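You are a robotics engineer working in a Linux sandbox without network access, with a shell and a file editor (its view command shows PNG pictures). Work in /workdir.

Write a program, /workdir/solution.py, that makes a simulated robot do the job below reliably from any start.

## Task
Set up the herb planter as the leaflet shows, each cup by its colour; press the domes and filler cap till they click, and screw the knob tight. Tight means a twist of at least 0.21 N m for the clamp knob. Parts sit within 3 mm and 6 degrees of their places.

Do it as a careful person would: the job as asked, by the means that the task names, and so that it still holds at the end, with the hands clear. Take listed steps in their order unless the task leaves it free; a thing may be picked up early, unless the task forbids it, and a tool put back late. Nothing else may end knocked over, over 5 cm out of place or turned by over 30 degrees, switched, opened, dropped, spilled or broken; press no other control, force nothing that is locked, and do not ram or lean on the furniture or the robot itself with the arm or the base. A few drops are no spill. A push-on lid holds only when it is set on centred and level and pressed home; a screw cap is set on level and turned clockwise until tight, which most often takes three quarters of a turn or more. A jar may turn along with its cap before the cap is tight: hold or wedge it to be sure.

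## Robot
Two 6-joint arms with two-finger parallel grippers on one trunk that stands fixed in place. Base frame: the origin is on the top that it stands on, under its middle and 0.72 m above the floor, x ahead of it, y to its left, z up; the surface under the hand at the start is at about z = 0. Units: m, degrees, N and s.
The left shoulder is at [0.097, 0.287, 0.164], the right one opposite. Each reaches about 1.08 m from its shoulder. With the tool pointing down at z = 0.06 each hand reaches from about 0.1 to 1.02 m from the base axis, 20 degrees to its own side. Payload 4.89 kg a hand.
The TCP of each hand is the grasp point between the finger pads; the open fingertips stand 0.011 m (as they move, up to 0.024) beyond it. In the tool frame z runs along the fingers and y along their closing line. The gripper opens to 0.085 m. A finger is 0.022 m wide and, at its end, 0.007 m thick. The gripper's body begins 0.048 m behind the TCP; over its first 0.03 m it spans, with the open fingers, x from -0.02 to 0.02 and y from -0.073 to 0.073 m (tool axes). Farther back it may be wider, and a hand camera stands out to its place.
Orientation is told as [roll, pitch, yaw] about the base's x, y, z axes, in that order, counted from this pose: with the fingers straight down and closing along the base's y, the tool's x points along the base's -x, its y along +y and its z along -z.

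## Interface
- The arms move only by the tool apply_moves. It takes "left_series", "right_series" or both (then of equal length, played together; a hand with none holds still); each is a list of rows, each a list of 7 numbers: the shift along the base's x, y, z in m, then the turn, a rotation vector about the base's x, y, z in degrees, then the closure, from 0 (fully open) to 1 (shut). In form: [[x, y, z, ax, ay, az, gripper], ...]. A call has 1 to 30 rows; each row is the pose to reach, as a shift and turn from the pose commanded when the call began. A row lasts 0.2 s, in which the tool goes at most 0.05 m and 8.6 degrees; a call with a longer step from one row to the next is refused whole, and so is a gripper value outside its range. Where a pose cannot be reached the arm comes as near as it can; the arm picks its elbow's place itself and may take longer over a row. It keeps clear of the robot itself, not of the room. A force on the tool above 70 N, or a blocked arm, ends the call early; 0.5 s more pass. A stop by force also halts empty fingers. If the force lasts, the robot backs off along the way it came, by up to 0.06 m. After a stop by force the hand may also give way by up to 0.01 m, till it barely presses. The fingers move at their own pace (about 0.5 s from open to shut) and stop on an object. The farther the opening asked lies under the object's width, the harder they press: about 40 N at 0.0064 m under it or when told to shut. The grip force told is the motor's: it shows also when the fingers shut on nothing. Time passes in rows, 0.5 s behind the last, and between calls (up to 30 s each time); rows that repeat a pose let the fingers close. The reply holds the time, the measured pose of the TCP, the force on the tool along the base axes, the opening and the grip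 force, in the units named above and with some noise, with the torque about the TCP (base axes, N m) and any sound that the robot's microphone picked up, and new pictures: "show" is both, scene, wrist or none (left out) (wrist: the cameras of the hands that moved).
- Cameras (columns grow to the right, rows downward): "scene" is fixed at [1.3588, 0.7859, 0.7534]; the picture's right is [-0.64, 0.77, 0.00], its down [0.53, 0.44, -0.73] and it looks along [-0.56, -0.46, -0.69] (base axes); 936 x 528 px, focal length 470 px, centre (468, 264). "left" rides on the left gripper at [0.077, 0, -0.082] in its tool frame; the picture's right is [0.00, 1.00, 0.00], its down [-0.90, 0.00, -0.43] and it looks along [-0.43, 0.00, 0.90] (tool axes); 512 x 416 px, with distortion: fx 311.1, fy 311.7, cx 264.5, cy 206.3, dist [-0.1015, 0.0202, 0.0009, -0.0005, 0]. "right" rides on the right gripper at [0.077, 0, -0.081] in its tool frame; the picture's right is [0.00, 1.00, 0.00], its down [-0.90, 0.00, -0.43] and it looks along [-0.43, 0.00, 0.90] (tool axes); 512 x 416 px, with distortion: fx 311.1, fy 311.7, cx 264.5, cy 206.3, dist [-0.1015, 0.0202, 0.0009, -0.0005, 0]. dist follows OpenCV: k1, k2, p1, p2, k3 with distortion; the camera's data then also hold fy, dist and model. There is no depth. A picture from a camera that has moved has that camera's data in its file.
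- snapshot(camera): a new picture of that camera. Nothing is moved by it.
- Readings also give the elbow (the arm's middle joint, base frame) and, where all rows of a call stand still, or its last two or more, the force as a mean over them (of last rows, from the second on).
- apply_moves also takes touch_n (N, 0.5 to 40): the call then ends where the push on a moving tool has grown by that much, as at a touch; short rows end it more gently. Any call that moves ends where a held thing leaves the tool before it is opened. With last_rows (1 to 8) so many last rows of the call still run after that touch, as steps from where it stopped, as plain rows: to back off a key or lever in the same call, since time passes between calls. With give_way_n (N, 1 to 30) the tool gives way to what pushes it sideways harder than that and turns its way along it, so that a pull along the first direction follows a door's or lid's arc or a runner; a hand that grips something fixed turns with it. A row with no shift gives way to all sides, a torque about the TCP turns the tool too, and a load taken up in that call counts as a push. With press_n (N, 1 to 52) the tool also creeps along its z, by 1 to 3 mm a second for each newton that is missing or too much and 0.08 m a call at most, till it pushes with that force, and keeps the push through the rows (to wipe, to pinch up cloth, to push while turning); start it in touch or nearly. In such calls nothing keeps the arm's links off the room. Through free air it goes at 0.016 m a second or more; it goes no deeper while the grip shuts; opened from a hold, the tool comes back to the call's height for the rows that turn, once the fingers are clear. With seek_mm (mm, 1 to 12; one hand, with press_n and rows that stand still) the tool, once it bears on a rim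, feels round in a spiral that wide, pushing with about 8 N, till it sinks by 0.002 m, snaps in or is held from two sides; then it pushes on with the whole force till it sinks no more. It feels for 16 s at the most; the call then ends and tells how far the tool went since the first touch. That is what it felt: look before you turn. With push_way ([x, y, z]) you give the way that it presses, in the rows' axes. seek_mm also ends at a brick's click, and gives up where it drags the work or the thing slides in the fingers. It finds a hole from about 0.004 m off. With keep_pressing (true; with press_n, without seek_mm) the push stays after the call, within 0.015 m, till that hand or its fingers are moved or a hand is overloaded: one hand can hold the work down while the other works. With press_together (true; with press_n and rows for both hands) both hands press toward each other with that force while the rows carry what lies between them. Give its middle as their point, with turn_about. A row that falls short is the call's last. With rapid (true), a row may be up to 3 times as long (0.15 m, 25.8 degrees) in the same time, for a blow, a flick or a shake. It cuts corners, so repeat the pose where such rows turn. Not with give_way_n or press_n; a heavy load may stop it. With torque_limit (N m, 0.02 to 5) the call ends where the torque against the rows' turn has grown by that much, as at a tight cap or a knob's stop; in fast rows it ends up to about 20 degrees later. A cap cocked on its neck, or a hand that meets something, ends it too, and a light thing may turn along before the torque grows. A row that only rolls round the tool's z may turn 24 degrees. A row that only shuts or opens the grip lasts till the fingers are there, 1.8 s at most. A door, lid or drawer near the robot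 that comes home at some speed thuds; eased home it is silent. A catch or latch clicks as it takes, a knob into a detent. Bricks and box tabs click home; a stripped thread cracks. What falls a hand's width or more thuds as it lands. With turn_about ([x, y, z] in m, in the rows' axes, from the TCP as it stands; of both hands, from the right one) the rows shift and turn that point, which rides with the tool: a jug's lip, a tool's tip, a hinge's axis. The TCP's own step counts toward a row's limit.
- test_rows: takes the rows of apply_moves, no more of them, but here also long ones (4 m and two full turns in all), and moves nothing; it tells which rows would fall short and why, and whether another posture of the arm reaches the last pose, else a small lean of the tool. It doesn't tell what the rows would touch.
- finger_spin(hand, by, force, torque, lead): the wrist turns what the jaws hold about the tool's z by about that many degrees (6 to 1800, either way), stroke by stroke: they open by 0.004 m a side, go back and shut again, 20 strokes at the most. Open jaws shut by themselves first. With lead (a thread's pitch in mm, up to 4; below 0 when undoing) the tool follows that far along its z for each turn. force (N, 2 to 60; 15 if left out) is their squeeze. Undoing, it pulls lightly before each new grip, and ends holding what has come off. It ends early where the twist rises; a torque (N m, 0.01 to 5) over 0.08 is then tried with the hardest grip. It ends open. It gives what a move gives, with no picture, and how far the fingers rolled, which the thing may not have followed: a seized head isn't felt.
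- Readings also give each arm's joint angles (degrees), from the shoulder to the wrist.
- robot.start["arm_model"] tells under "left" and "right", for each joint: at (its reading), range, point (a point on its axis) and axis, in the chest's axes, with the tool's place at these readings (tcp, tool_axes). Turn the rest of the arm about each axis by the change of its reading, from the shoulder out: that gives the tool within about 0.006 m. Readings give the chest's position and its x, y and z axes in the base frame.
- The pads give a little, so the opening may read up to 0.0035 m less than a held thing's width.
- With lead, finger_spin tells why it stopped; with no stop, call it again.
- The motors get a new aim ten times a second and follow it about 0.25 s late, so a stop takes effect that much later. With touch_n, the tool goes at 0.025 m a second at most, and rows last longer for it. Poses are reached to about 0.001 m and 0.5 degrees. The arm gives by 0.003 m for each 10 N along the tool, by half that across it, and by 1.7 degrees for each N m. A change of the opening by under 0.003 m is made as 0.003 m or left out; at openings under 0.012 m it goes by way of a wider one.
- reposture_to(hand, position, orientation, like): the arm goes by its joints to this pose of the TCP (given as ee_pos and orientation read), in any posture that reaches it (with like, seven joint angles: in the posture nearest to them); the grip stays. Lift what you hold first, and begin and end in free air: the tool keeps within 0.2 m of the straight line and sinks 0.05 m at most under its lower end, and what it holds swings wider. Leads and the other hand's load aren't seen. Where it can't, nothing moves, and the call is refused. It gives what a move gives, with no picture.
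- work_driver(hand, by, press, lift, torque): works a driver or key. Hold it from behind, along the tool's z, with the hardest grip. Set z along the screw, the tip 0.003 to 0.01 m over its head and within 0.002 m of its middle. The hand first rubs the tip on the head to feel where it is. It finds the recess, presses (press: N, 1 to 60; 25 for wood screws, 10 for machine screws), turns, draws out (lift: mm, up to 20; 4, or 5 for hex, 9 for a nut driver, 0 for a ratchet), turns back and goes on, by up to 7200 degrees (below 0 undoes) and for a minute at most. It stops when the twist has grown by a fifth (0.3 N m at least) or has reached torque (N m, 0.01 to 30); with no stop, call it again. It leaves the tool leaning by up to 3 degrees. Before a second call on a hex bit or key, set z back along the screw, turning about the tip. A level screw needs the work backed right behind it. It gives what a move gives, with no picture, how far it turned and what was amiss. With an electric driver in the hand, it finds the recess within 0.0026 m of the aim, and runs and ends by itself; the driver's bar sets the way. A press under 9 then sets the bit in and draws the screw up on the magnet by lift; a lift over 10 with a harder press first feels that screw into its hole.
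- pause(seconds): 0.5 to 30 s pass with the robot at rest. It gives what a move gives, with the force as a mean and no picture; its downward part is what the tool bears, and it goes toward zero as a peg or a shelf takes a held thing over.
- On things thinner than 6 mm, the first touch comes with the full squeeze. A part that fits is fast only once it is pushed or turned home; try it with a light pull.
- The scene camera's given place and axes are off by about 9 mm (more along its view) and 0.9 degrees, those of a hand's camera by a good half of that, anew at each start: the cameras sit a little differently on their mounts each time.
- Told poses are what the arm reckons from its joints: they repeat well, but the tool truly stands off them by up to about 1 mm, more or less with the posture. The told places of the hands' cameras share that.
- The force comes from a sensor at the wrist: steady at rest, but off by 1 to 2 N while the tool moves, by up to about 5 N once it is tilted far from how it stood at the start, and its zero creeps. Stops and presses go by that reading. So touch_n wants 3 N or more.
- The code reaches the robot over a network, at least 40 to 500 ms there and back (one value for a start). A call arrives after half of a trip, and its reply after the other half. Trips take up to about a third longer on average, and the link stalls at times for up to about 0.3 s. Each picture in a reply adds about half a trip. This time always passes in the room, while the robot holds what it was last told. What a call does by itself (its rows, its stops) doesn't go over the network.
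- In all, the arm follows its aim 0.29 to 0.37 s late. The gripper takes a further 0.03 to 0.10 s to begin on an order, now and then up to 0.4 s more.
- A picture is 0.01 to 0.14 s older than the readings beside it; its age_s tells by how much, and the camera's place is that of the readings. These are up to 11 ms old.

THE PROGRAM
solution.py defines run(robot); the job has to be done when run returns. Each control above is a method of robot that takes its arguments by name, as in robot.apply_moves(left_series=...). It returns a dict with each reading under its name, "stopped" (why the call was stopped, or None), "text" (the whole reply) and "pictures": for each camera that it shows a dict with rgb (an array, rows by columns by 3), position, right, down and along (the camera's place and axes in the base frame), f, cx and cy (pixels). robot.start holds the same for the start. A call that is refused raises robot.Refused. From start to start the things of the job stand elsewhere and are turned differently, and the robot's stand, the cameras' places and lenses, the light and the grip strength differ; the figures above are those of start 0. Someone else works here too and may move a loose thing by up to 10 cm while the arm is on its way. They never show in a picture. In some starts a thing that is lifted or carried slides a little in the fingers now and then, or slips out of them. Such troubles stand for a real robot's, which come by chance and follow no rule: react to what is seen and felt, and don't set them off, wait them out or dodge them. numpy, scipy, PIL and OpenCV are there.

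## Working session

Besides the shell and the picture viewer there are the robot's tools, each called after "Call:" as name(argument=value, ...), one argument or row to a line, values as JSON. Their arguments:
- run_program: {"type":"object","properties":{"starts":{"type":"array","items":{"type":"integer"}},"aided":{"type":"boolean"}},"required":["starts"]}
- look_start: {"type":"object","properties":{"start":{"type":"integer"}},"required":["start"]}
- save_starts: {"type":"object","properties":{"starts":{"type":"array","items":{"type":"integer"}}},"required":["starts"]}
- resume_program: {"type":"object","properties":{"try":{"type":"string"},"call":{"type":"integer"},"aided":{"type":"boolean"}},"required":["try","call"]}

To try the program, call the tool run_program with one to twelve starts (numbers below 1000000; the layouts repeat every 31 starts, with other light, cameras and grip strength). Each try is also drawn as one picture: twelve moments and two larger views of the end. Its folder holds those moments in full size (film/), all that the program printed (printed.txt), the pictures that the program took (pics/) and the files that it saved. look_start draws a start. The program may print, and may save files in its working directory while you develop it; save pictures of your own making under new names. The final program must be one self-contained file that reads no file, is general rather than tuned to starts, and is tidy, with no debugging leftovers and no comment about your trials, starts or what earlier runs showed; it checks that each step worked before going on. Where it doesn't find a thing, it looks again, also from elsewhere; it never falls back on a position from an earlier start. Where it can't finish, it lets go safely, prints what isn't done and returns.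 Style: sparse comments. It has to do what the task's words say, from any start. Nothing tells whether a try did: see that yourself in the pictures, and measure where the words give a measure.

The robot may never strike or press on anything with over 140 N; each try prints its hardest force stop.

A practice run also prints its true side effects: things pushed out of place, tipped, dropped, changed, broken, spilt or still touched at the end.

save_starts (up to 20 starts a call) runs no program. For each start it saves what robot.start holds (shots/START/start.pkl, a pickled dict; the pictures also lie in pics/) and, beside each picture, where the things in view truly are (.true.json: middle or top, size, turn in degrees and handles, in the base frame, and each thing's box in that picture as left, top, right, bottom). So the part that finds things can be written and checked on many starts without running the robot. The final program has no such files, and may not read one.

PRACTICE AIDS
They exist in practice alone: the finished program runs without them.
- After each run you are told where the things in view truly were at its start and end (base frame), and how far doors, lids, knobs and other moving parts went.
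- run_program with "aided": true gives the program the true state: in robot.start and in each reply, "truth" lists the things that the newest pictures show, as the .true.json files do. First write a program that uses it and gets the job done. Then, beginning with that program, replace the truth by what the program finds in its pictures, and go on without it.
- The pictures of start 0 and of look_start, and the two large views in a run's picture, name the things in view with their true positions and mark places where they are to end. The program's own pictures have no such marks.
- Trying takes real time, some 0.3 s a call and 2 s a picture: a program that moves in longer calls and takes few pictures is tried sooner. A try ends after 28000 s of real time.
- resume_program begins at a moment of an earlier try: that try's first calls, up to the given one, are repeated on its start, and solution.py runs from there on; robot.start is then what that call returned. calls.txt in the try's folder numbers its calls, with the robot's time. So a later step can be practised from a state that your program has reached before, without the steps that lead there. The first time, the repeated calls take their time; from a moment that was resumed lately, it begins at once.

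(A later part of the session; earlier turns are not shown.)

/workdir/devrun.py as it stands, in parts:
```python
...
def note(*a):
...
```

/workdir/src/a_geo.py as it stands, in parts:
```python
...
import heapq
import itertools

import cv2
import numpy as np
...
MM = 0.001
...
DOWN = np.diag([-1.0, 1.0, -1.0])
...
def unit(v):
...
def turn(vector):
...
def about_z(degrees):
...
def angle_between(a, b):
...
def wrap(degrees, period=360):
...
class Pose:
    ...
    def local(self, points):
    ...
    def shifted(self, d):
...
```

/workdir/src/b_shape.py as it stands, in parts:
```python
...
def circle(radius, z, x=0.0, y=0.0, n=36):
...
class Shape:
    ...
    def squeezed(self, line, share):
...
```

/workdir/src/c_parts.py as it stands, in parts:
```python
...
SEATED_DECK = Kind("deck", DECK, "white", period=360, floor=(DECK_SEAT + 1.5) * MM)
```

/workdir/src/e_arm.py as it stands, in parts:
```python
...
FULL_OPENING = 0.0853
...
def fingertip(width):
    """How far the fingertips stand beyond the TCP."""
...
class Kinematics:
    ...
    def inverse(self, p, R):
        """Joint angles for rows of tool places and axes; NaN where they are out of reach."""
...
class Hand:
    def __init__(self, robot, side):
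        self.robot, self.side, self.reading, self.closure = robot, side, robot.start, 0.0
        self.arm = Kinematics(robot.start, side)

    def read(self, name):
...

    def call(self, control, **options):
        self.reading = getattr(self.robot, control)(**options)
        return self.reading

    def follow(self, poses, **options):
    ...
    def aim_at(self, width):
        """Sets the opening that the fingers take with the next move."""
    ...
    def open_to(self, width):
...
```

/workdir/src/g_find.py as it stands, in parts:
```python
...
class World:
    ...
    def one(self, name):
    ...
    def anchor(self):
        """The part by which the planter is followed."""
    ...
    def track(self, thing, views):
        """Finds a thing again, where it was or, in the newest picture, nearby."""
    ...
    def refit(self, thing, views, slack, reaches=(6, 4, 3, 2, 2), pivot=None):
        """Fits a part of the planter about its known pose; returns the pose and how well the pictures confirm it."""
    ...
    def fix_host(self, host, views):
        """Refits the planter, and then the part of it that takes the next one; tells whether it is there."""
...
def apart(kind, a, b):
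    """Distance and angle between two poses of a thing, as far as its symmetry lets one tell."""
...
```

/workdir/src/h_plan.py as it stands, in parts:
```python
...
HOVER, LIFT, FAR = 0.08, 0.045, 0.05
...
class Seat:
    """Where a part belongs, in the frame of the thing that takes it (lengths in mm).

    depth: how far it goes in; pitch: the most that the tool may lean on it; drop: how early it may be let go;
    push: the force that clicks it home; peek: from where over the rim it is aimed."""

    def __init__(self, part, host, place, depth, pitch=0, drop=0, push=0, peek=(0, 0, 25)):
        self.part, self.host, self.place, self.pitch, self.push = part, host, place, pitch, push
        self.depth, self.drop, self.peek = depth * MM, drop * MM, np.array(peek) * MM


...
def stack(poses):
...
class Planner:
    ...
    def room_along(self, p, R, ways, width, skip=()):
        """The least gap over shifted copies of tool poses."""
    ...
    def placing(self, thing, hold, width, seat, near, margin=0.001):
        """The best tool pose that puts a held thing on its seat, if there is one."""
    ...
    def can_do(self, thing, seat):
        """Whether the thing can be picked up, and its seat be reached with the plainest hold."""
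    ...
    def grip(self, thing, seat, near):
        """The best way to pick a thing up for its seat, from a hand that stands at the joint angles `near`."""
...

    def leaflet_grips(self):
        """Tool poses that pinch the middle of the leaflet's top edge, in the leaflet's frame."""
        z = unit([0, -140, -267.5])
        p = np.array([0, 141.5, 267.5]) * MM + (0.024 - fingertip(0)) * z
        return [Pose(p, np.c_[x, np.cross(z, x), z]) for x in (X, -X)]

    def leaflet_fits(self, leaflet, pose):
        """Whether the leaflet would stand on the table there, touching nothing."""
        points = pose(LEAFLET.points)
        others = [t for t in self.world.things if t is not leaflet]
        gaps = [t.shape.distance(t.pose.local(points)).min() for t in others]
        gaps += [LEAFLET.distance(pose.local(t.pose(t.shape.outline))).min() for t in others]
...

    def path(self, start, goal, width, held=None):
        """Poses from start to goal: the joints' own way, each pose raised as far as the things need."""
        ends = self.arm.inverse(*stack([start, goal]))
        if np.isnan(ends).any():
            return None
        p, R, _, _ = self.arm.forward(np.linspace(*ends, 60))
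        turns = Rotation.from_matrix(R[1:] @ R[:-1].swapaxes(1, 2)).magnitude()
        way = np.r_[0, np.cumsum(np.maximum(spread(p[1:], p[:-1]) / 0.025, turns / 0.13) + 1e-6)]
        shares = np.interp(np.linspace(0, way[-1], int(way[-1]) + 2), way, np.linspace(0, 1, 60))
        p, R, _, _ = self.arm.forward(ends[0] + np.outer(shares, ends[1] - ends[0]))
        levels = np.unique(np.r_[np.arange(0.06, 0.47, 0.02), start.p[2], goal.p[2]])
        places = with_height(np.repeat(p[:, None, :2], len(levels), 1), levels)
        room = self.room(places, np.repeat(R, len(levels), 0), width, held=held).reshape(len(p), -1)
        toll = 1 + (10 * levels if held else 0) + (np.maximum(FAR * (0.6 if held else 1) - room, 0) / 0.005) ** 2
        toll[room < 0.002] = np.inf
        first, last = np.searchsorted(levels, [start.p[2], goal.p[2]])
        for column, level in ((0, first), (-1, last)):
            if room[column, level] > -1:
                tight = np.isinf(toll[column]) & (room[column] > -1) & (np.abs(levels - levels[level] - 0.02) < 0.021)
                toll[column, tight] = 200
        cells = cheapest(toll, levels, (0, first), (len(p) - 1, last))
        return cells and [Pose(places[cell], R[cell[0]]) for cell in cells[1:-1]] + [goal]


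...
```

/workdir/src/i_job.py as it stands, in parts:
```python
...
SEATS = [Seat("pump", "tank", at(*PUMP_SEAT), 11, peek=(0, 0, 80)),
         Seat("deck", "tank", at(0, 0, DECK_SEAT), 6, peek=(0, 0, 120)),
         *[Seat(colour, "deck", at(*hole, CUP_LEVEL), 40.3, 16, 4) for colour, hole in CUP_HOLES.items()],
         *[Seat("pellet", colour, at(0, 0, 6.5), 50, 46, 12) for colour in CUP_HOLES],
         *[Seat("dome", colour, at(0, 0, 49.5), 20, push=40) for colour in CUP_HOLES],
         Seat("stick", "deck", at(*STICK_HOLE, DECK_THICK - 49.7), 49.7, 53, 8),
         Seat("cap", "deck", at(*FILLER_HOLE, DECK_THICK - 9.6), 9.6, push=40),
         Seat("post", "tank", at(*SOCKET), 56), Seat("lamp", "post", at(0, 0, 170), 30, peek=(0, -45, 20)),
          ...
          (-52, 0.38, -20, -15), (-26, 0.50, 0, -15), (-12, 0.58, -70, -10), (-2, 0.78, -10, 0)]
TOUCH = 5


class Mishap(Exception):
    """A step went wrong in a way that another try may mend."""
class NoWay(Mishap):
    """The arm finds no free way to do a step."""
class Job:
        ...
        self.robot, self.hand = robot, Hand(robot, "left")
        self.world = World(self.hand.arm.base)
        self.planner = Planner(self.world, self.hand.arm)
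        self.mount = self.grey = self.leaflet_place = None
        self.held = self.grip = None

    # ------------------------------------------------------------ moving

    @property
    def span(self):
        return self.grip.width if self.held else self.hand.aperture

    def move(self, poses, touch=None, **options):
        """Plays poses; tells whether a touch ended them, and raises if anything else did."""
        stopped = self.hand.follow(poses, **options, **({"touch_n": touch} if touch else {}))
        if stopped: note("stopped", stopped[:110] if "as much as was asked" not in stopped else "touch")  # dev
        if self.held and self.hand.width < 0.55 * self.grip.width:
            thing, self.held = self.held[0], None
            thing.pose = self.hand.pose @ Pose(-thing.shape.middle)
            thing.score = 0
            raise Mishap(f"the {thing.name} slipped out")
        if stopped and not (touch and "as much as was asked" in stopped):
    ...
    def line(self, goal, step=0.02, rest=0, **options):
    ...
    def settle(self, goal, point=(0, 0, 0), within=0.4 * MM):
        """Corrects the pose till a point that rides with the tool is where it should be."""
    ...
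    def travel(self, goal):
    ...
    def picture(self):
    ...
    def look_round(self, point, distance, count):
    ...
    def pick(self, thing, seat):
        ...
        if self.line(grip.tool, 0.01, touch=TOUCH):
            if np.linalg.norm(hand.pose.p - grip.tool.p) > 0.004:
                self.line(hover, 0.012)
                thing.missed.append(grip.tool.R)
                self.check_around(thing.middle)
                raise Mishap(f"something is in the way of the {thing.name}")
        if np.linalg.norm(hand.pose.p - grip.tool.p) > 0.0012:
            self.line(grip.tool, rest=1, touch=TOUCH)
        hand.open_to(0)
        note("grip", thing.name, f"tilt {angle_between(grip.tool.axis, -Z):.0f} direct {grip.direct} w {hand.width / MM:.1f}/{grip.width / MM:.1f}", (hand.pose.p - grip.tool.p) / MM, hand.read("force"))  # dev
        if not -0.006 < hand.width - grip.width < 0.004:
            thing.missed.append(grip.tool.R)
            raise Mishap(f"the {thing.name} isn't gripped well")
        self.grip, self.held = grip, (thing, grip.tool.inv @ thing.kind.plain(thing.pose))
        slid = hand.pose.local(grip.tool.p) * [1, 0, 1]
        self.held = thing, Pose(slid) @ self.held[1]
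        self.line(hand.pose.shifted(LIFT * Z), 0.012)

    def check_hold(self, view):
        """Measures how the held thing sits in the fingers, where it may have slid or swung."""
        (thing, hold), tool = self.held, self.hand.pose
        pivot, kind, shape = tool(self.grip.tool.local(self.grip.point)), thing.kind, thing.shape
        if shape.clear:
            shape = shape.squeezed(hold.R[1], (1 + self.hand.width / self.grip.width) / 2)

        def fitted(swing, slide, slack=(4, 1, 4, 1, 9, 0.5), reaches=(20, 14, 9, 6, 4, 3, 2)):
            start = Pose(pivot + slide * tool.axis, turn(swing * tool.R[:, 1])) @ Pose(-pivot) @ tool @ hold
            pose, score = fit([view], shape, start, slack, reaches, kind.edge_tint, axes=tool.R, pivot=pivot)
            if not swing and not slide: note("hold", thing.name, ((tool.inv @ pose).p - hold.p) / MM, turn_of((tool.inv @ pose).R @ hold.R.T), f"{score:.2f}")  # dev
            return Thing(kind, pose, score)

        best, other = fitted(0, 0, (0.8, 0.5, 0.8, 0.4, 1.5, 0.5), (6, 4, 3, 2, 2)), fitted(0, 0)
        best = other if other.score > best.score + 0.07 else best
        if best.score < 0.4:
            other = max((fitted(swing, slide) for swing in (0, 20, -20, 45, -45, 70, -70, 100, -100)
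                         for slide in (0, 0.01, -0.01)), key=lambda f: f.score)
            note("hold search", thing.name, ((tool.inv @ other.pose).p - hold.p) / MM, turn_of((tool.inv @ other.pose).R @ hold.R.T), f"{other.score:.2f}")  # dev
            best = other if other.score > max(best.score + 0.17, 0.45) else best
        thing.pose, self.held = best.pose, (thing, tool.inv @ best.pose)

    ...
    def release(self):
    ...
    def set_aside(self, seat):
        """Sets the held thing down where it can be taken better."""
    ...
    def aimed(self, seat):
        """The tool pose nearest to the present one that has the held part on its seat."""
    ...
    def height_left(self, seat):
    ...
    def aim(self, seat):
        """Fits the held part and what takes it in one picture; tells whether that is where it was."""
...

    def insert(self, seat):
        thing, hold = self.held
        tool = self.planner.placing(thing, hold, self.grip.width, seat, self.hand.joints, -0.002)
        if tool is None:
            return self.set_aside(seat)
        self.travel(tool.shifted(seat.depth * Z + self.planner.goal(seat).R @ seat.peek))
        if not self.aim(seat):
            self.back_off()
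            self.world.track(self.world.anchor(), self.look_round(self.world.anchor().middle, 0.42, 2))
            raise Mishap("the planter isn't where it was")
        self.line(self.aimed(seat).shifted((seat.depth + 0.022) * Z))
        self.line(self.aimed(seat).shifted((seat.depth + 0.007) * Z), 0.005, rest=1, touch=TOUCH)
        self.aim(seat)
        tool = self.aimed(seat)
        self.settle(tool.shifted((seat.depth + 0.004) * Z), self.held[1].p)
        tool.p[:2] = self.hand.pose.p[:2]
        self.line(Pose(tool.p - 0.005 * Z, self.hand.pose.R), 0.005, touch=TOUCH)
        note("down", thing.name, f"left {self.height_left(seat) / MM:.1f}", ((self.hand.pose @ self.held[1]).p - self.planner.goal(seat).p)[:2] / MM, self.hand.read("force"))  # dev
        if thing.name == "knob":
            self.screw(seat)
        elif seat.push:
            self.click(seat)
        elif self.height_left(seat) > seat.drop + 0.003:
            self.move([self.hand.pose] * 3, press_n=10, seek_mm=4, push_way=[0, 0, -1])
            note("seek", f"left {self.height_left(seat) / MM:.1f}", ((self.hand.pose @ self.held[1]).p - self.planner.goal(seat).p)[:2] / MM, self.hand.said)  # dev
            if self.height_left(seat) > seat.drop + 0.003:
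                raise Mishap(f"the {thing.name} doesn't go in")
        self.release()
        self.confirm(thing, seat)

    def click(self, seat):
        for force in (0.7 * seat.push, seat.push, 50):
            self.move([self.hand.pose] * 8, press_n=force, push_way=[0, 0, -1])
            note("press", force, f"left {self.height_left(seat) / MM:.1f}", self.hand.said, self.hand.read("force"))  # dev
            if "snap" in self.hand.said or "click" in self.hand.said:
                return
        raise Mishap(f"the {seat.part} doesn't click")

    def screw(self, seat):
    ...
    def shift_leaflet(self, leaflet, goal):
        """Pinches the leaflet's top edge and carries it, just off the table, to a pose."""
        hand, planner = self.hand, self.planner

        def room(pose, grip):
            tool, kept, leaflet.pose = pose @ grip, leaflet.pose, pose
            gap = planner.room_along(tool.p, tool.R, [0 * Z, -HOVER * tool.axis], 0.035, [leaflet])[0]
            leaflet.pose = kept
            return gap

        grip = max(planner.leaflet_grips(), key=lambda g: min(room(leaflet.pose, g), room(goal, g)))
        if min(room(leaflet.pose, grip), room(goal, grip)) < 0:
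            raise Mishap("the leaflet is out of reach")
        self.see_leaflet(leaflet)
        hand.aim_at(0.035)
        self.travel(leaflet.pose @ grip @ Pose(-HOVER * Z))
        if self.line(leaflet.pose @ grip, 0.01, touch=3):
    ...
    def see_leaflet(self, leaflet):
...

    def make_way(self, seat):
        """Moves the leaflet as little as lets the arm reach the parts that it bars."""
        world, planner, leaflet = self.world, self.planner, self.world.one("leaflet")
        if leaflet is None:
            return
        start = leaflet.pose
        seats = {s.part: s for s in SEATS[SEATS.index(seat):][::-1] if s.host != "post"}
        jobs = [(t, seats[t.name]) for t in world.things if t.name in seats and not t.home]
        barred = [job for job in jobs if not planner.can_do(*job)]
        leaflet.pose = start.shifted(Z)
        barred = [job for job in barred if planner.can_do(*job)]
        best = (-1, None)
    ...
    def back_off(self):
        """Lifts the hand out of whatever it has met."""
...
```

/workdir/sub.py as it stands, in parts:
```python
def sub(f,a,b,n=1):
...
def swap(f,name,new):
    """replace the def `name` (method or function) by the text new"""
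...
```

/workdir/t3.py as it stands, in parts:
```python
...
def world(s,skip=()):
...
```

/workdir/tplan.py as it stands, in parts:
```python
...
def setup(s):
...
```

```bash
cd /workdir && sed -n 158,250p runs/012_start0/log.txt | cut -c1-200
```

```text
271 506s ==== STEP 9 pellet cpu 38
273 509s sight pellet [-0.4 -1.   0.1] tilt 0 score 0.81
275 512s sight pellet [-0.1  0.1  0. ] tilt 0 score 0.83
278 519s grip pellet tilt 0 direct True w 25.7/25.2 [-0.4 -0.6  1. ] [0.1 1.1 0.8]
281 525s hold pellet [-1.  -0.1 -0.1] [ 0.1 -0.8 -0. ] 0.58 c0.82
281 525s hold pellet [-1.1 -0.3 -1.1] [ 0.5 -1.9  0. ] 0.70 c0.87
281 525s anchor [ 0.2  1.5 -0. ] -0.00 0.83
281 525s host purple [ 0.2  0.  -0. ] -0.00 0.75
284 529s hold pellet [0.2 0.  0. ] [0.1 0.1 0. ] 0.64 c0.86
284 529s hold pellet [ 0.3 -0.1 -0.2] [ 0.3 -0.2  0. ] 0.67 c0.86
284 529s anchor [-0.1 -0.2 -0. ] 0.01 0.84
284 529s host purple [-0. -0. -0.] -0.00 0.73
289 537s stopped touch
289 537s down pellet left 0.3 [0.6 0.2] [-0.2  0.5  1.1]
292 540s confirm pellet [ 0.6 -0.8 -0.5] tilt 0.8 yaw 0.0 0.57
292 540s ==== STEP 10 dome cpu 39
294 543s sight dome [-0.8 -0.6  0. ] tilt 0 score 0.72
296 546s sight dome [0. 0. 0.] tilt 0 score 0.77
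299 554s grip dome tilt 0 direct True w 39.3/42.8 [ 0.3 -0.1  0.5] [-0.2  0.7  0.5]
302 559s hold dome [-0. -0.  0.] [ 0. -0. -0.] 0.25 c0.24
302 559s hold dome [-0.8 -0.1  0.9] [ 0.  -1.2  0. ] 0.49 c0.34
302 559s anchor [ 1.  -0.1  0. ] -0.11 0.82
302 559s host blue [-0.7  0.1 -0. ] 0.00 0.65
305 562s hold dome [-0.   0.1 -0. ] [-0. -0. -0.] 0.30 c0.45
305 562s hold dome [ 0.7  0.4 -1. ] [-0.1  1.  -0. ] 0.56 c0.45
305 562s anchor [0.1 0.1 0. ] -0.01 0.82
305 562s host blue [-0.2  0.1 -0. ] -0.00 0.64
307 566s heard: snap
307 566s stopped touch
307 566s down dome left 1.0 [-0.1 -0.2] [ 0.1  0.7 -0.4]
308 569s press 28.0 left 0.3  [-6.7  1.  27.6]
309 571s press 40 left -5.7  [-5.4  0.6 39.5]
310 574s press 50 left -8.4  [-8.1  0.7 48.1]
310 574s MISHAP Mishap the dome doesn't click
313 577s hold dome [ 0. -0.  0.] [ 0.  0. -0.] 0.15 c-0.00
313 577s hold dome [ 0.3 -0.1  0.1] [ 0. -0.  0.] 0.18 c-0.06
313 577s hold search dome [ 0.1  0.2 -8.7] [ 0. -1.  0.] 0.40
313 577s anchor [ 0.1 -0.   0. ] 0.04 0.82
313 577s host blue [-0.  -0.1 -0. ] 0.00 0.13
313 577s MISHAP Mishap the dome has slid in the fingers
316 582s hold dome [-0.   0.1  0. ] [-0. -0.  0.] 0.59 c0.45
316 582s hold dome [-0.2  0.2  0.3] [-0.   0.2 -0. ] 0.64 c0.49
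316 582s anchor [-0.  0.  0.] -0.02 0.82
316 582s host blue [-0.  -0.1 -0. ] 0.00 0.13
319 585s hold dome [-0.1  0.   0. ] [-0.  0.  0.] 0.51 c0.34
319 585s hold dome [-0.5  0.1  0.6] [-0.   0.3 -0. ] 0.58 c0.40
319 585s anchor [-0.3 -0.2  0. ] 0.00 0.83
319 585s host blue [ 0.  -0.1 -0. ] 0.00 0.20
321 589s stopped touch
321 589s down dome left 0.1 [0.3 0.6] [0.3 0.6 1.4]
322 591s press 28.0 left -0.1  [-2.5  0.1 24.9]
323 594s press 40 left -0.2  [-6.6  0.4 40.2]
324 595s heard: pop
324 595s stopped stopped in row 5 (left hand): the force on the tool passed its limit at 72 N (the readings are from after the 
324 595s MISHAP Mishap the hand was stopped
325 597s resting [5]
327 600s hold dome [-0.1  0.  -0.1] [0. 0. 0.] 0.28 c0.38
327 600s hold dome [-1.4  0.   0.7] [-0.   2.3  0. ] 0.48 c0.59
329 604s stopped touch
329 604s aside dome [709.9 230.2   0. ] tilt 0 tool 1 [ 0.3  0.1 -3.3]
333 610s sight dome [-0.   0.3  0.1] tilt 0 score 0.68
335 613s sight dome [-0.1 -0.2 -0. ] tilt 0 score 0.66
338 621s grip dome tilt 0 direct True w 39.3/42.8 [ 0.4 -0.5 -0.1] [-0.2  0.9 -0.1]
341 626s hold dome [ 0.1 -0.   0.1] [ 0.  0. -0.] 0.38 c0.37
341 626s hold dome [-0.3 -0.   0.5] [ 0.  -0.5 -0. ] 0.44 c0.40
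341 626s anchor [0.5 0.6 0. ] 0.07 0.82
341 626s host blue [0.9 0.  0. ] 0.00 0.61
344 629s hold dome [-0.2  0.1 -0.1] [-0. -0.  0.] 0.50 c0.36
344 629s hold dome [ 0.1  0.3 -0.4] [-0.1  0.7  0. ] 0.64 c0.37
344 629s anchor [-0.3 -0.4  0. ] 0.14 0.76
344 629s host blue [0.5 0.2 0. ] 0.00 0.64
347 634s stopped touch
347 634s down dome left 2.0 [0.3 0.5] [-0.2  0.8  1.4]
348 637s heard: snap
348 637s press 28.0 left 0.4 heard: snap stops so far: 1, the hardest at 72 N [-6.6  0.8 28.1]
351 640s confirm dome [0.2 0.3 0.1] tilt 0.2 yaw -0.0 0.67
351 640s ==== STEP 11 dome cpu 42
353 646s sight dome [ 1.4  0.  -0. ] tilt 0 score 0.50
355 649s sight dome [ 0.5  0.2 -0. ] tilt 0 score 0.56
358 657s grip dome tilt 30 direct False w 38.9/42.8 [-0.9 -0.1  1.1] [0.7 1.5 1.8]
359 658s resting [5]
361 662s hold dome [ 0. -0.  0.] [ 0. -0. -0.] 0.03 c0.00
361 662s hold dome [ 0.  -0.   0.2] [ 0.  -0.1 -0. ] 0.03 c0.00
361 662s hold search dome [-0.   0.  -9.9] [-0.   0.6  0. ] 0.16
363 666s stopped touch
363 666s aside dome [784.9 480.2   7.7] tilt 0 tool 31 [-0.1  0.1  1.1]
367 672s track dome 0.26 [(array([-2.5,  3.3,  3.8]), 18, 0.28)]
367 672s sight dome [-2.5  2.3 -1.1] tilt 0 score 0.26
369 676s track dome 0.23 []
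369 676s MISHAP Mishap the dome is gone
376 688s look_for dome [(array([0.8, 0.5, 0. ]), np.float64(0.3335921251828501))]
Traceback (most recent call last):
  File "solution.py", line 1872, in run
```

```bash
cd /workdir && sed -n 150,200p runs/012_start13/log.txt | cut -c1-200; cat runs/012_start0/printed.txt | tail -30
```

```text
251 469s sight dome [0.2 0.2 0. ] tilt 0 score 0.72
254 477s grip dome tilt 0 direct True w 38.4/42.8 [ 0.1 -0.4  1.2] [-0.5 -0.4  3.2]
257 482s hold dome [-0.1 -0.  -0. ] [ 0. -0.  0.] 0.28 c0.13
257 482s hold dome [-1.2 -0.1  0.5] [ 0. -1.  0.] 0.45 c0.28
257 482s anchor [-1.  -1.3 -0. ] -0.09 0.69
257 482s host blue [ 0.2 -0.7 -0. ] 0.00 0.66
260 486s hold dome [-0.1  0.  -0. ] [-0. -0. -0.] 0.48 c0.51
260 486s hold dome [ 0.2  0.  -0.6] [-0.   0.4 -0. ] 0.54 c0.51
260 486s anchor [-0.5 -0.3  0. ] -0.03 0.78
260 486s host blue [ 0.4 -0.  -0. ] 0.00 0.69
265 494s heard: snap
265 494s stopped touch
265 494s down dome left 1.0 [-0.5  0.2] [ 0.3 -0.5 -0.2]
266 496s press 28.0 left 0.3  [-5.9 -0.4 27.9]
267 499s press 40 left 0.1  [-9.5 -0.6 40.3]
268 502s press 50 left -12.6  [-10.6  -0.7  49.8]
268 502s MISHAP Mishap the dome doesn't click
269 503s heard: pop
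271 505s hold dome [-0. -0. -0.] [ 0. -0.  0.] 0.04 c-0.00
271 505s hold dome [-0.5 -0.  -0.3] [ 0.  -0.3  0. ] 0.07 c-0.01
271 505s hold search dome [ -0.7  -0.1 -10.7] [-0.   0.4  0. ] 0.31
271 505s anchor [ 0.3  0.1 -0. ] 0.06 0.79
271 505s host blue [-0.5 -0.2 -0. ] 0.00 0.69
271 505s MISHAP Mishap the dome has slid in the fingers
274 510s hold dome [-0.3 -0.  -0.1] [-0.   0.1 -0. ] 0.42 c0.41
274 510s hold dome [ 0.1 -0.  -0.8] [-0.   0.5  0. ] 0.50 c0.46
274 510s anchor [0.1 0.2 0. ] -0.04 0.77
274 510s host blue [-0.1  0.   0. ] 0.00 0.71
277 513s hold dome [0.2 0.  0. ] [ 0.  -0.1 -0. ] 0.34 c0.45
277 513s hold dome [ 0.6 -0.2  0.2] [-0.  -0.4  0. ] 0.50 c0.43
277 513s anchor [ 0.3 -0.1 -0. ] 0.01 0.75
277 513s host blue [-0.1 -0.1 -0. ] 0.00 0.69
282 521s stopped touch
282 521s down dome left 0.1 [0.  0.6] [ 0.3 -0.5  1.3]
283 524s heard: snap
283 524s press 28.0 left -1.2 heard: snap [-7.2  0.1 26.8]
284 526s heard: pop
286 528s confirm dome [0.3 0.2 0.2] tilt 0.2 yaw 0.0 0.57
286 528s ==== STEP 11 dome cpu 32
288 535s sight dome [ 0.6 -0.2 -0. ] tilt 0 score 0.68
288 535s MISHAP NoWay 
289 538s make_way ['dome', 'dome'] 2 [-0.  0.  0.]
289 538s MISHAP2 Mishap the leaflet is out of reach
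291 545s track dome 0.31 [(array([ 1.1, -1.8,  0.5]), 1, 0.34)]
291 545s sight dome [ 0.8 -1.8  0.7] tilt 0 score 0.31
293 549s track dome 0.35 [(array([ 0.4, -0.6, -0.2]), 0, 0.26)]
293 549s sight dome [ 0.1 -0.4 -0.3] tilt 0 score 0.35
296 557s grip dome tilt 8 direct False w 39.7/42.8 [ 0.5 -0.2  0.3] [-0.7  0.   0.9]
297 559s resting [5]
299 562s hold dome [0. 0. 0.] [-0.  0.  0.] 0.28 c0.19
299 562s hold dome [0.1 0.1 0. ] [-0.   0.4  0. ] 0.26 c0.19
CRASH
```

```bash
cd /workdir && grep -n "heard" runs/01[12]_*/log.txt | grep -v press | cut -c1-140; sed -n 280,288p runs/012_start13/calls.txt | cut -c1-300; grep -A3 -B3 "press" runs/012_start22/log.txt | grep "down\|press\|confirm" | cut -c1-140; grep "down dome\|press\|confirm dome" runs/012_start26/log.txt | cut -c1-140
```

```text
runs/012_start0/log.txt:185:307 566s heard: snap
runs/012_start0/log.txt:210:324 595s heard: pop
runs/012_start0/log.txt:231:348 637s heard: snap
runs/012_start13/log.txt:160:265 494s heard: snap
runs/012_start13/log.txt:167:269 503s heard: pop
runs/012_start13/log.txt:184:283 524s heard: snap
runs/012_start13/log.txt:186:284 526s heard: pop
runs/012_start13/log.txt:228:326 615s heard: snap
runs/012_start22/log.txt:155:248 455s heard: snap
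runs/012_start22/log.txt:186:286 528s heard: snap
runs/012_start22/log.txt:214:322 596s heard: snap
runs/012_start22/log.txt:245:359 668s heard: snap
runs/012_start26/log.txt:182:282 505s heard: snap
runs/012_start26/log.txt:229:341 615s heard: snap
runs/012_start26/log.txt:236:345 624s heard: pop
280 518.0 s apply_moves
281 519.2 s apply_moves
282 521.4 s apply_moves
283 523.9 s apply_moves
284 526.2 s apply_moves
285 528.2 s apply_moves
286 528.5 s snapshot
287 535.0 s apply_moves
288 535.4 s snapshot
247 453s down dome left 1.6 [ 0.2 -0.3] [-0.4  0.7  0.9]
248 455s press 28.0 left -0.4 heard: snap [-6.7  0.6 26.5]
251 459s confirm dome [-0.1 -0.2  0. ] tilt 0.0 yaw 0.0 0.67
284 523s down dome left 7.2 [0.8 0.8] [0.  1.5 0.3]
285 526s press 28.0 left 4.1  [-2.7  2.8 28.9]
286 528s press 40 left -10.3 heard: snap [-7. -1. 38.]
289 532s confirm dome [ 0.3 -0.1  0.2] tilt 0.1 yaw 0.0 0.57
321 593s down dome left 1.5 [0.4 0.3] [-1.1  0.5  1. ]
322 596s press 28.0 left -4.2 heard: snap [-4.6  0.  25.7]
325 600s confirm dome [-0.1 -0.3  0. ] tilt 0.1 yaw 0.0 0.56
358 665s down dome left 6.0 [0.2 0.2] [-0.7  1.9 -0.2]
359 668s press 28.0 left -3.2 heard: snap [-3.8 -0.5 27.9]
362 671s confirm dome [ 0.1 -0.1  0.1] tilt 0.1 yaw -0.0 0.42
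281 502s down dome left 1.4 [ 0.3 -0.5] [0.5 0.  1.8]
282 505s press 28.0 left -2.9 heard: snap [-7.8  0.7 27.4]
285 508s confirm dome [ 0.6 -0.7  0.3] tilt 0.3 yaw 0.0 0.69
341 615s down dome left 1.0 [-0.2 -0.2] [-0.1  0.2 -0.3]
342 617s press 28.0 left 0.3  [-4.1  0.  26.5]
343 620s press 40 left -8.4  [-3.3 -3.3 33. ]
344 622s press 50 left -11.5  [-7.3 -4.2 48.3]
355 637s down dome left 6.3 [0.3 0.3] [0.2 1.3 1.8]
356 640s press 28.0 left 5.4  [-3.   0.6 27.2]
357 642s press 40 left 5.2  [-5.2  0.5 39.3]
358 644s press 50 left 5.3  [-7.1  0.7 49. ]
```

```bash
cd /workdir
python - <<'EOF'
from sub import *
sub('a','import itertools\n','import itertools\nimport re\n')
sub('e','''        self.robot, self.side, self.reading, self.closure = robot, side, robot.start, 0.0
''','''        self.robot, self.side, self.reading, self.closure = robot, side, robot.start, 0.0
        self.sounds = []
''')
sub('e','''        self.reading = getattr(self.robot, control)(**options)
''','''        self.reading = getattr(self.robot, control)(**options)
        self.sounds += re.findall(r"\\w+", " ".join(re.findall(r"heard:(.*)", self.reading["text"])))
''')
sub('e','''    def call(self, control''','''    @property
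    def clicked(self):
        """Whether a click has been heard since `sounds` was cleared, and no pop after it."""
        return next((sound != "pop" for sound in self.sounds[::-1] if sound in ("snap", "click", "pop")), False)

    def call(self, control''')
swap('b','squeezed','')
sub('i','''        if shape.clear:
            shape = shape.squeezed(hold.R[1], (1 + self.hand.width / self.grip.width) / 2)
''','')
sub('i','''        hand.open_to(0)
        note("grip", thing.name, f"tilt {angle_between(grip.tool.axis, -Z):.0f} direct {grip.direct} w {hand.width / MM:.1f}/{grip.width / MM:.1f}", (hand.pose.p - grip.tool.p) / MM, hand.read("force"))  # dev
''','''        hand.open_to(grip.width - 0.0015 if thing.shape.clear else 0)
        note("grip", thing.name, f"tilt {angle_between(grip.tool.axis, -Z):.0f} direct {grip.direct} w {hand.width / MM:.1f}/{grip.width / MM:.1f}", (hand.pose.p - grip.tool.p) / MM, hand.read("force"), hand.read("gripper_force"))  # dev
''')
swap('i','insert','''
    def insert(self, seat):
        thing, hold = self.held
        tool = self.planner.placing(thing, hold, self.grip.width, seat, self.hand.joints, -0.002)
        if tool is None:
            return self.set_aside(seat)
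        self.travel(tool.shifted(seat.depth * Z + self.planner.goal(seat).R @ seat.peek))
        if not self.aim(seat):
            self.back_off()
            self.world.track(self.world.anchor(), self.look_round(self.world.anchor().middle, 0.42, 2))
            raise Mishap("the planter isn't where it was")
        self.line(self.aimed(seat).shifted((seat.depth + 0.022) * Z))
        self.line(self.aimed(seat).shifted((seat.depth + 0.007) * Z), 0.005, rest=1, touch=TOUCH)
        self.aim(seat)
        self.hand.sounds.clear()
        self.lower(seat)
        if thing.name == "knob":
            self.screw(seat)
        self.release()
        self.confirm(thing, seat)

    def lower(self, seat):
        """Lowers the held part into its seat; where it meets the rim, it is lifted and tried a little to the side."""
        hand, tool, height = self.hand, self.aimed(seat), seat.depth + 0.003
        for offset in PECKS:
            self.settle(tool.shifted(offset + height * Z), self.held[1].p)
            top = hand.pose
            depths = np.r_[np.arange(1, 25) * MM, np.arange(0.027, 0.08, 0.003)]
            self.move([top.shifted(-depth * Z) for depth in depths[depths < height + 0.003]], touch=3.5)
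            left = self.height_left(seat)
            note("down", seat.part, f"left {left / MM:.1f}", ((hand.pose @ self.held[1]).p - self.planner.goal(seat).p)[:2] / MM, hand.read("force"), hand.read("moment"), hand.read("gripper_force"))  # dev
            if left < seat.drop + 0.003:
                return
            height = left + 0.004
            self.line(hand.pose.shifted(0.004 * Z))
        raise Mishap(f"the {seat.part} doesn't go in")
''')
swap('i','click','''
    def press_home(self, thing, seat):
        """Presses on top of a part with the shut fingers till it clicks."""
        hand, top = self.hand, thing.shape.corners[:, 2].max()
        tool = self.planner.placing(thing, Pose((top + fingertip(0)) * Z, DOWN).inv, 0, seat, hand.joints, -0.002)
        if tool is None:
            raise NoWay()
        hand.open_to(0)
        self.travel(tool.shifted(0.025 * Z))
        self.settle(tool.shifted(0.012 * Z), within=0.8 * MM)
        self.line(hand.pose.shifted(-0.018 * Z), 0.002, touch=4)
        note("top", f"left {(hand.pose.p - tool.p) / MM}", hand.read("force"))  # dev
        for force in (30, 42, 52):
            if not hand.clicked:
                self.move([hand.pose] * 8, press_n=force)
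                note("press", force, f"left {(hand.pose.p - tool.p) / MM}", hand.said, hand.read("force"))  # dev
        self.line(hand.pose.shifted(0.04 * Z), 0.01)
        hand.aim_at(FULL_OPENING)
''')
swap('i','confirm','''
    def shows_seated(self, thing, seat, views):
        """Whether the pictures show a part on its seat; it is then taken to be there."""
        goal, before = self.planner.goal(seat), thing.pose
        thing.pose = Pose(goal.p, max((goal.R @ spin for spin in thing.kind.spins),
                                      key=lambda R: np.trace(R.T @ before.R)))
        pose, score = self.world.refit(thing, views, [1.5, 1.5, 1.5, 2, 2, 2 * bool(thing.kind.period)])
        distance, angle = apart(thing.kind, pose, thing.pose)
        note("confirm", thing.name, (pose(thing.shape.middle) - thing.middle) / MM, f"tilt {pose.tilt:.1f} yaw {wrap(pose.yaw - thing.pose.yaw):.1f} {score:.2f}")  # dev
        if score > 0.3 and distance < 0.003 and angle < 6:
            return True
        thing.pose = before
        return False

    def confirm(self, thing, seat):
        """Checks that a part has stayed on its seat, and presses it home if it has to click."""
        views = [self.picture()]
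        if not self.shows_seated(thing, seat, views) and not self.hand.clicked:
            self.hand.aim_at(FULL_OPENING)
            views = self.look_round(thing.middle, 0.26, 2)
            self.world.fix_host(self.world.one(seat.host), views)
            if not self.shows_seated(thing, seat, views):
                thing.score *= self.world.track(thing, views)
                raise Mishap(f"the {thing.name} isn't on its seat")
        if seat.clicks and not self.hand.clicked:
            self.press_home(thing, seat)
            if not self.hand.clicked:
                raise Mishap(f"the {thing.name} doesn't click")
        thing.home = True
        if thing.name == "deck":
            thing.kind = SEATED_DECK
''')
sub('i','20, push=40) for','20, 8, clicks=True) for')
sub('i','9.6, push=40)','9.6, 8, clicks=True)')
sub('i','TOUCH = 5\n','PECKS = np.vstack([0 * X, circle(1.6, 0, n=6)[[0, 3, 1, 4, 2, 5]]])\nTOUCH = 5\n')
sub('h','push: the force that clicks it home; peek','clicks: it has to be pressed home; peek')
sub('h','drop=0, push=0, peek','drop=0, clicks=False, peek')
sub('h','self.pitch, self.push = part, host, place, pitch, push','self.pitch, self.clicks = part, host, place, pitch, clicks')
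swap('h','leaflet_grips','''
    def leaflet_grips(self):
        """Tool poses that pinch the leaflet's top edge, in the leaflet's frame; the most central ones first."""
        down = unit([0, -140, -267.5])
        across = np.cross(down, X)
        for shift, lean in sorted(itertools.product((0, 40, -40, 80, -80), (0, 20, -20, 40, -40)),
                                  key=lambda pair: np.abs(pair).sum()):
            for spin in (0, 180):
                R = turn(lean * across) @ np.c_[X, across, down] @ about_z(spin)
                yield Pose(np.array([shift, 141.5, 267.5]) * MM + 0.012 * down + (0.012 - fingertip(0)) * R[:, 2], R)
''')
EOF
grep -n "def shift_leaflet" -A18 src/i_job.py | head -30; cat t3.py | head -30; cat tplan.py | head -50
```

```text
419:    def shift_leaflet(self, leaflet, goal):
420-        """Pinches the leaflet's top edge and carries it, just off the table, to a pose."""
421-        hand, planner = self.hand, self.planner
422-
423-        def room(pose, grip):
424-            tool, kept, leaflet.pose = pose @ grip, leaflet.pose, pose
425-            gap = planner.room_along(tool.p, tool.R, [0 * Z, -HOVER * tool.axis], 0.035, [leaflet])[0]
426-            leaflet.pose = kept
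427-            return gap
428-
429-        grip = max(planner.leaflet_grips(), key=lambda g: min(room(leaflet.pose, g), room(goal, g)))
430-        if min(room(leaflet.pose, grip), room(goal, grip)) < 0:
431-            raise Mishap("the leaflet is out of reach")
432-        self.see_leaflet(leaflet)
433-        hand.aim_at(0.035)
434-        self.travel(leaflet.pose @ grip @ Pose(-HOVER * Z))
435-        if self.line(leaflet.pose @ grip, 0.01, touch=3):
436-            raise Mishap("the leaflet isn't where it was seen")
437-        hand.open_to(0)
exec(open('dev.py').read())
BASE=np.array([.06,.42,.164])
def world(s,skip=()):
    W=World(BASE); th,W.edges=pickle.load(open(f'v/world{s}.pkl','rb')); W.things=[Thing(KINDS[n],Pose(p,R),sc) for n,p,R,sc in th if n not in skip]; return W
def tiles(W,vs,t,n=3,size=200):
    out=[]
    for v in W.best_views(vs,t.kind,t.pose,[t])[:n]: out.append(draw(v,[(t.shape,t.pose)],size=size,pad=25))
    return out+[np.zeros((size,size,3),np.uint8)]*(n-len(out))
def why(P,T,width,skip=()):
    q=P.arm.inverse(T.p,T.R)
    if np.isnan(q[0,0]): return 'IK'
    b=gripper_balls(width); _,_,l,r=P.arm.forward(q); c=np.vstack([T(b[:,:3]),l[0]]); r=np.r_[b[:,3],r+.004]; best=(9,)
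    for t in P.world.things+[None]:
        if t in skip: continue
        d=(t.kind.body.distance(t.pose.local(c)) if t else c[:,2])-r; k=d.argmin()
        best=min(best,(round(float(d[k])*1e3,1),t.name if t else 'table',f'g{k}' if k<len(b) else f'l{k-len(b)}'))
    return best
exec(open('t3.py').read())
import time
def setup(s):
    W=world(s); arm=Kinematics(raw(s)['start'],'left'); return W,arm,Planner(W,arm)
if __name__=='__main__':
 for s in map(int,sys.argv[1:]):
    W,arm,P=setup(s); near=np.array([0,20,80,90,90,0.]); out=[]; t0=time.time(); L=W.one('leaflet'); L0=L.pose
    for seat in SEATS:
        c=[t for t in W.all(seat.part) if not t.home]
        c.sort(key=lambda t:(not P.can_do(t,seat),spread(t.middle,arm.base))); t=c[0]
        if not P.can_do(t,seat):
            res=[]
            for name,d in (('back',Y),('bl',unit(Y-X)),('br',unit(Y+X)),('l',-X),('r',X)):
                for k in (2,4,6,8,10,13,16,20):
                    L.pose=L0@Pose(d*k/100)
                    if P.can_do(t,seat): res.append(f'{name}{k}'); break
            L.pose=L0; out.append(f'{seat.part}(r{spread(t.middle,arm.base):.2f}):'+','.join(res))
        h=W.one(seat.host).pose; t.pose=Pose(h(seat.place.p),about_z(h.yaw)); t.home=True
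    print(s,f'{time.time()-t0:.0f}s base gap{LEAFLET.distance(L0.local([.06,.42,0.002]))*100:.0f}',L0.local([.06,.42,0])[:2].round(2),*out,flush=True)
```

```bash
cd /workdir && python - <<'EOF'
from sub import *
swap('h','leaflet_grips','''
    def leaflet_grip(self, leaflet, goal):
        """The most central pinch of the leaflet's top edge, in its frame, that can carry it to a goal."""
        down, start = unit([0, -140, -267.5]), leaflet.pose
        across, grips, costs = np.cross(down, X), [], []
        for shift, lean, spin in itertools.product((0, 40, -40, 80, -80), (0, 15, -15, 30, -30, 45, -45), (0, 180)):
            R = turn(lean * across) @ np.c_[X, across, down] @ about_z(spin)
            grips.append(Pose(np.array([shift, 141.5, 267.5]) * MM + 0.012 * (down - R[:, 2]), R))
            costs.append(abs(shift) + abs(lean))
        room, twists = FAR, []
        for pose in (goal, start):
            leaflet.pose = pose
            p, R = stack([pose @ grip for grip in grips])
            room = np.minimum(room, self.room_along(p, R, [0 * Z, -HOVER * R[:, :, 2]], 0.035, [leaflet]))
            twists.append(self.arm.inverse(p, R)[:, 5])
        costs = np.where((room > 0.003) & (np.ptp(twists, axis=0) < 90), costs - np.minimum(room, 0.02) / MM, np.inf)
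        return grips[costs.argmin()] if np.isfinite(costs.min()) else None
''')
sub('i','''        hand, planner = self.hand, self.planner

        def room(pose, grip):
            tool, kept, leaflet.pose = pose @ grip, leaflet.pose, pose
            gap = planner.room_along(tool.p, tool.R, [0 * Z, -HOVER * tool.axis], 0.035, [leaflet])[0]
            leaflet.pose = kept
            return gap

        grip = max(planner.leaflet_grips(), key=lambda g: min(room(leaflet.pose, g), room(goal, g)))
        if min(room(leaflet.pose, grip), room(goal, grip)) < 0:
            raise Mishap("the leaflet is out of reach")
        self.see_leaflet(leaflet)
''','''        hand = self.hand
        self.see_leaflet(leaflet)
        grip = self.planner.leaflet_grip(leaflet, goal)
        if grip is None:
            raise Mishap("the leaflet is out of reach")
''')
swap('i','make_way','''
    def make_way(self, seat):
        """Moves the leaflet out of the way of the parts that it bars."""
        world, leaflet = self.world, self.world.one("leaflet")
        seats = {s.part: s for s in SEATS[SEATS.index(seat):][::-1] if s.host != "post"}
        jobs = [(t, seats[t.name]) for t in world.things if t.name in seats and not t.home]
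        goal = leaflet and self.planner.leaflet_goal(leaflet, jobs)
        if goal:
            self.leaflet_place = self.leaflet_place or leaflet.pose
            self.shift_leaflet(leaflet, goal)
''')
sub('h','''    def path(self, start''','''    def leaflet_goal(self, leaflet, jobs):
        """The nearest place for the leaflet that frees the most of these parts."""
        start = leaflet.pose
        barred = [job for job in jobs if not self.can_do(*job)]
        leaflet.pose = start.shifted(Z)
        barred, best = [job for job in barred if self.can_do(*job)], (0, None)
        for way in [far * unit(d) for far in (0.02, 0.05, 0.08, 0.11, 0.14, 0.18) for d in (Y, Y + X, Y - X)]:
            leaflet.pose, goal = start, start @ Pose(way + 0.02 * unit(way))
            if best[0] < len(barred) and self.leaflet_fits(leaflet, goal) and self.leaflet_grip(leaflet, goal):
                leaflet.pose = start @ Pose(way)
                best = max(best, (sum(self.can_do(*job) for job in barred), goal), key=lambda b: b[0])
        leaflet.pose = start
        note("make_way", [t.name for t, _ in barred], best[0], best[1] and start.local(best[1].p) / MM)  # dev
        return best[1]

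    def path(self, start''')
EOF
cat > v/t20.py <<'EOF'
exec(open('tplan.py').read().split("if __name__")[0])
np.set_printoptions(precision=0,suppress=True)
for s in map(int,sys.argv[1:]):
    W,arm,P=setup(s); L=W.one('leaflet'); t0=time.time()
    seats={x.part:x for x in SEATS[::-1] if x.host!='post'}
    jobs=[(t,seats[t.name]) for t in W.things if t.name in seats]
    print(s,end=' ')
    g=P.leaflet_goal(L,jobs)
    if g:
        k=P.leaflet_grip(L,g); print('   grip',k.p/MM, angle_between(k.axis,unit([0,-140,-267.5])).round(),f'{time.time()-t0:.0f}s')
EOF
head -20 dev.py; (python v/t20.py $(seq 0 15) > v/o1.txt &  python v/t20.py $(seq 16 30) > v/o2.txt; wait); cat v/o1.txt v/o2.txt
```

```text
import glob,pickle,json,sys,os
for f in sorted(glob.glob('/workdir/src/*.py')): exec(compile(open(f).read(),f,'exec'))
def note(*a): print(*a)
from mont import mont,load
np.set_printoptions(precision=4,suppress=True,linewidth=160)
def rough_mask(v):
    m=np.ones(v.clear.shape,np.uint8)
    cv2.fillPoly(m,[np.array([[0,416],[0,385],[50,362],[100,295],[135,272],[150,310],[85,416]]),np.array([[512,416],[512,385],[460,345],[405,275],[375,275],[365,310],[430,416]])],0)
    m[:2]=0;m[-2:]=0;m[:,:2]=0;m[:,-2:]=0
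    v.clear=m; return v
def V(f,mount=None): return rough_mask(View(pickle.load(open(f,'rb')),mount))
def draw(v,items,zoom=3,crop=True,pad=12,size=None):
    im=v.rgb[...,::-1].astype(np.uint8); uvs=[]
    for shape,pose in items:
        i,o=shape.visible(pose.local(v.pose.p)); uvs.append((v.project(pose(shape.points[i])),o))
    al=np.vstack([u for u,o in uvs]) if uvs else None
    if crop:
        lo=np.clip(al.min(0)-pad,0,np.array(im.shape[1::-1])-20).astype(int); hi=np.clip(al.max(0)+pad,lo+20,im.shape[1::-1]).astype(int)
    else: lo=np.zeros(2,int); hi=np.array(im.shape[1::-1])
    if size: zoom=size/max(hi-lo)
0 16 make_way ['stick'] 1 [  0. 100.  -0.]
   grip [  3. 141. 267.] 15.0 19s
17 make_way ['pellet'] 0 None
18 make_way ['pump', 'pellet'] 2 [49. 49. -0.]
   grip [  0. 142. 268.] 0.0 5s
19 make_way ['dome', 'dome'] 0 None
20 make_way [] 0 None
21 make_way [] 0 None
22 make_way [] 0 None
23 make_way [] 0 None
24 make_way [] 0 None
25 make_way [] 0 None
26 make_way [] 0 None
27 make_way ['stick'] 0 None
28 make_way ['orange', 'pellet'] 0 None
29 make_way [] 0 None
30 make_way [] 0 NoneTraceback (most recent call last):
  File "/workdir/v/t20.py", line 8, in <module>
    g=P.leaflet_goal(L,jobs)
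  File "/workdir/src/h_plan.py", line 252, in leaflet_goal
    start = leaflet.pose
            ^^^^^^^^^^^^
AttributeError: 'NoneType' object has no attribute 'pose'
```

```bash
cd /workdir && cat > v/t21.py <<'EOF'
exec(open('tplan.py').read().split("if __name__")[0])
np.set_printoptions(precision=0,suppress=True)
for s in map(int,sys.argv[1:]):
    W,arm,P=setup(s); L=W.one('leaflet'); t0=time.time()
    if L is None: print(s,'no leaflet'); continue
    seats={x.part:x for x in SEATS[::-1] if x.host!='post'}
    jobs=[(t,seats[t.name]) for t in W.things if t.name in seats]
    barred=[j for j in jobs if not P.can_do(*j)]
    if not barred: continue
    start=L.pose
    print(s,[(t.name,(t.middle/MM), P.grip(t,x,np.zeros(6)) is None) for t,x in barred],'leaflet',start.p/MM,round(start.yaw),'base in leaflet',start.local(arm.base)/MM)
    for d,n in ((Y,'b'),(Y+X,'br'),(Y-X,'bl'),(X,'r'),(-X,'l')):
        out=[]
        for far in (0.02,0.05,0.08,0.11,0.14):
            L.pose=start; g=start@Pose((far+.02)*unit(d))
            f=P.leaflet_fits(L,g); k=P.leaflet_grip(L,g) is not None
            L.pose=start@Pose(far*unit(d)); c=sum(P.can_do(*j) for j in barred)
            out.append(f'{int(f)}{int(k)}{c}')
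        print('  ',n,*out)
    L.pose=start; print('   grip at start',P.leaflet_grip(L,start) is not None)
EOF
(python v/t21.py $(seq 1 16) > v/o1.txt 2>&1 &  python v/t21.py 17 19 27 28 > v/o2.txt 2>&1; wait); cat v/o1.txt v/o2.txt
```

```text
3 [('orange', array([999., 611.,  28.]), True), ('pellet', array([1089.,  596.,   31.]), True), ('dome', array([1104.,  496.,   18.]), True)] leaflet [467. 455.   0.] 43 base in leaflet [-320.  254.  164.]
   b 103 103 103 113 113
   br 113 113 113 113 113
   bl 003 001 002 003 003
   r 113 113 113 113 113
   l 000 000 000 000 000
   grip at start True
5 [('pump', array([950., 680.,  29.]), True)] leaflet [469. 447.   0.] 43 base in leaflet [-319.  258.  164.]
   b 101 101 101 111 111
   br 111 111 111 111 111
   bl 000 000 000 000 001
   r 110 111 111 111 111
   l 000 000 000 000 000
   grip at start True
6 [('pump', array([573., 647.,  16.]), True)] leaflet [482. 771.   0.] 134 base in leaflet [ 42. 547. 164.]
   b 110 110 110 110 110
   br 010 110 110 111 011
   bl 010 110 010 010 010
   r 010 010 110 011 011
   l 010 010 010 010 010
   grip at start True
8 [('orange', array([982., 719.,  28.]), True)] leaflet [478. 491.   0.] 55 base in leaflet [-297.  302.  164.]
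   b 100 001 001 001 001
   br 110 111 111 111 111
   bl 000 000 000 000 000
   r 110 111 111 111 111
   l 100 100 100 100 000
   grip at start True
13 [('dome', array([996., 656.,  18.]), True), ('dome', array([913., 738.,  18.]), True)] leaflet [474. 513.   0.] 58 base in leaflet [-300.  301.  164.]
   b 101 002 002 002 002
   br 112 112 112 112 112
   bl 000 000 000 000 000
   r 110 112 112 112 112
   l 100 100 100 100 100
   grip at start True
16 [('stick', array([667., 563.,   7.]), True)] leaflet [388. 506.   0.] 32 base in leaflet [-323.  102.  164.]
   b 110 110 111 111 111
   br 110 110 110 111 111
   bl 010 010 010 011 011
   r 110 110 110 110 010
   l 010 010 010 010 010
   grip at start True
17 [('pellet', array([732., 715.,  31.]), True)] leaflet [458. 471.   0.] 49 base in leaflet [-300.  266.  164.]
   b 001 001 001 001 001
   br 101 101 101 101 101
   bl 001 000 000 001 000
   r 101 101 101 101 101
   l 000 000 000 000 000
   grip at start False
19 [('dome', array([1124.,  568.,   18.]), True), ('dome', array([508., 676.,  18.]), True)] leaflet [434. 450.   0.] 35 base in leaflet [-322.  192.  164.]
   b 002 002 002 001 002
   br 001 002 002 002 001
   bl 002 002 002 002 002
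   r 001 001 001 001 001
   l 000 000 000 000 000
   grip at start False
27 [('stick', array([919., 779.,   7.]), True)] leaflet [428. 497.   0.] 48 base in leaflet [-302.  224.  164.]
   b 001 001 001 001 001
   br 101 101 101 101 101
   bl 000 001 001 001 001
   r 100 101 101 101 001
   l 000 000 000 000 000
   grip at start False
28 [('orange', array([785., 737.,  28.]), True), ('pellet', array([944., 750.,  31.]), True)] leaflet [454. 496.   0.] 54 base in leaflet [-291.  277.  164.]
   b 002 002 002 002 002
   br 101 102 102 102 102
   bl 001 000 000 000 000
   r 101 102 102 102 102
   l 000 000 000 000 000
   grip at start False
```

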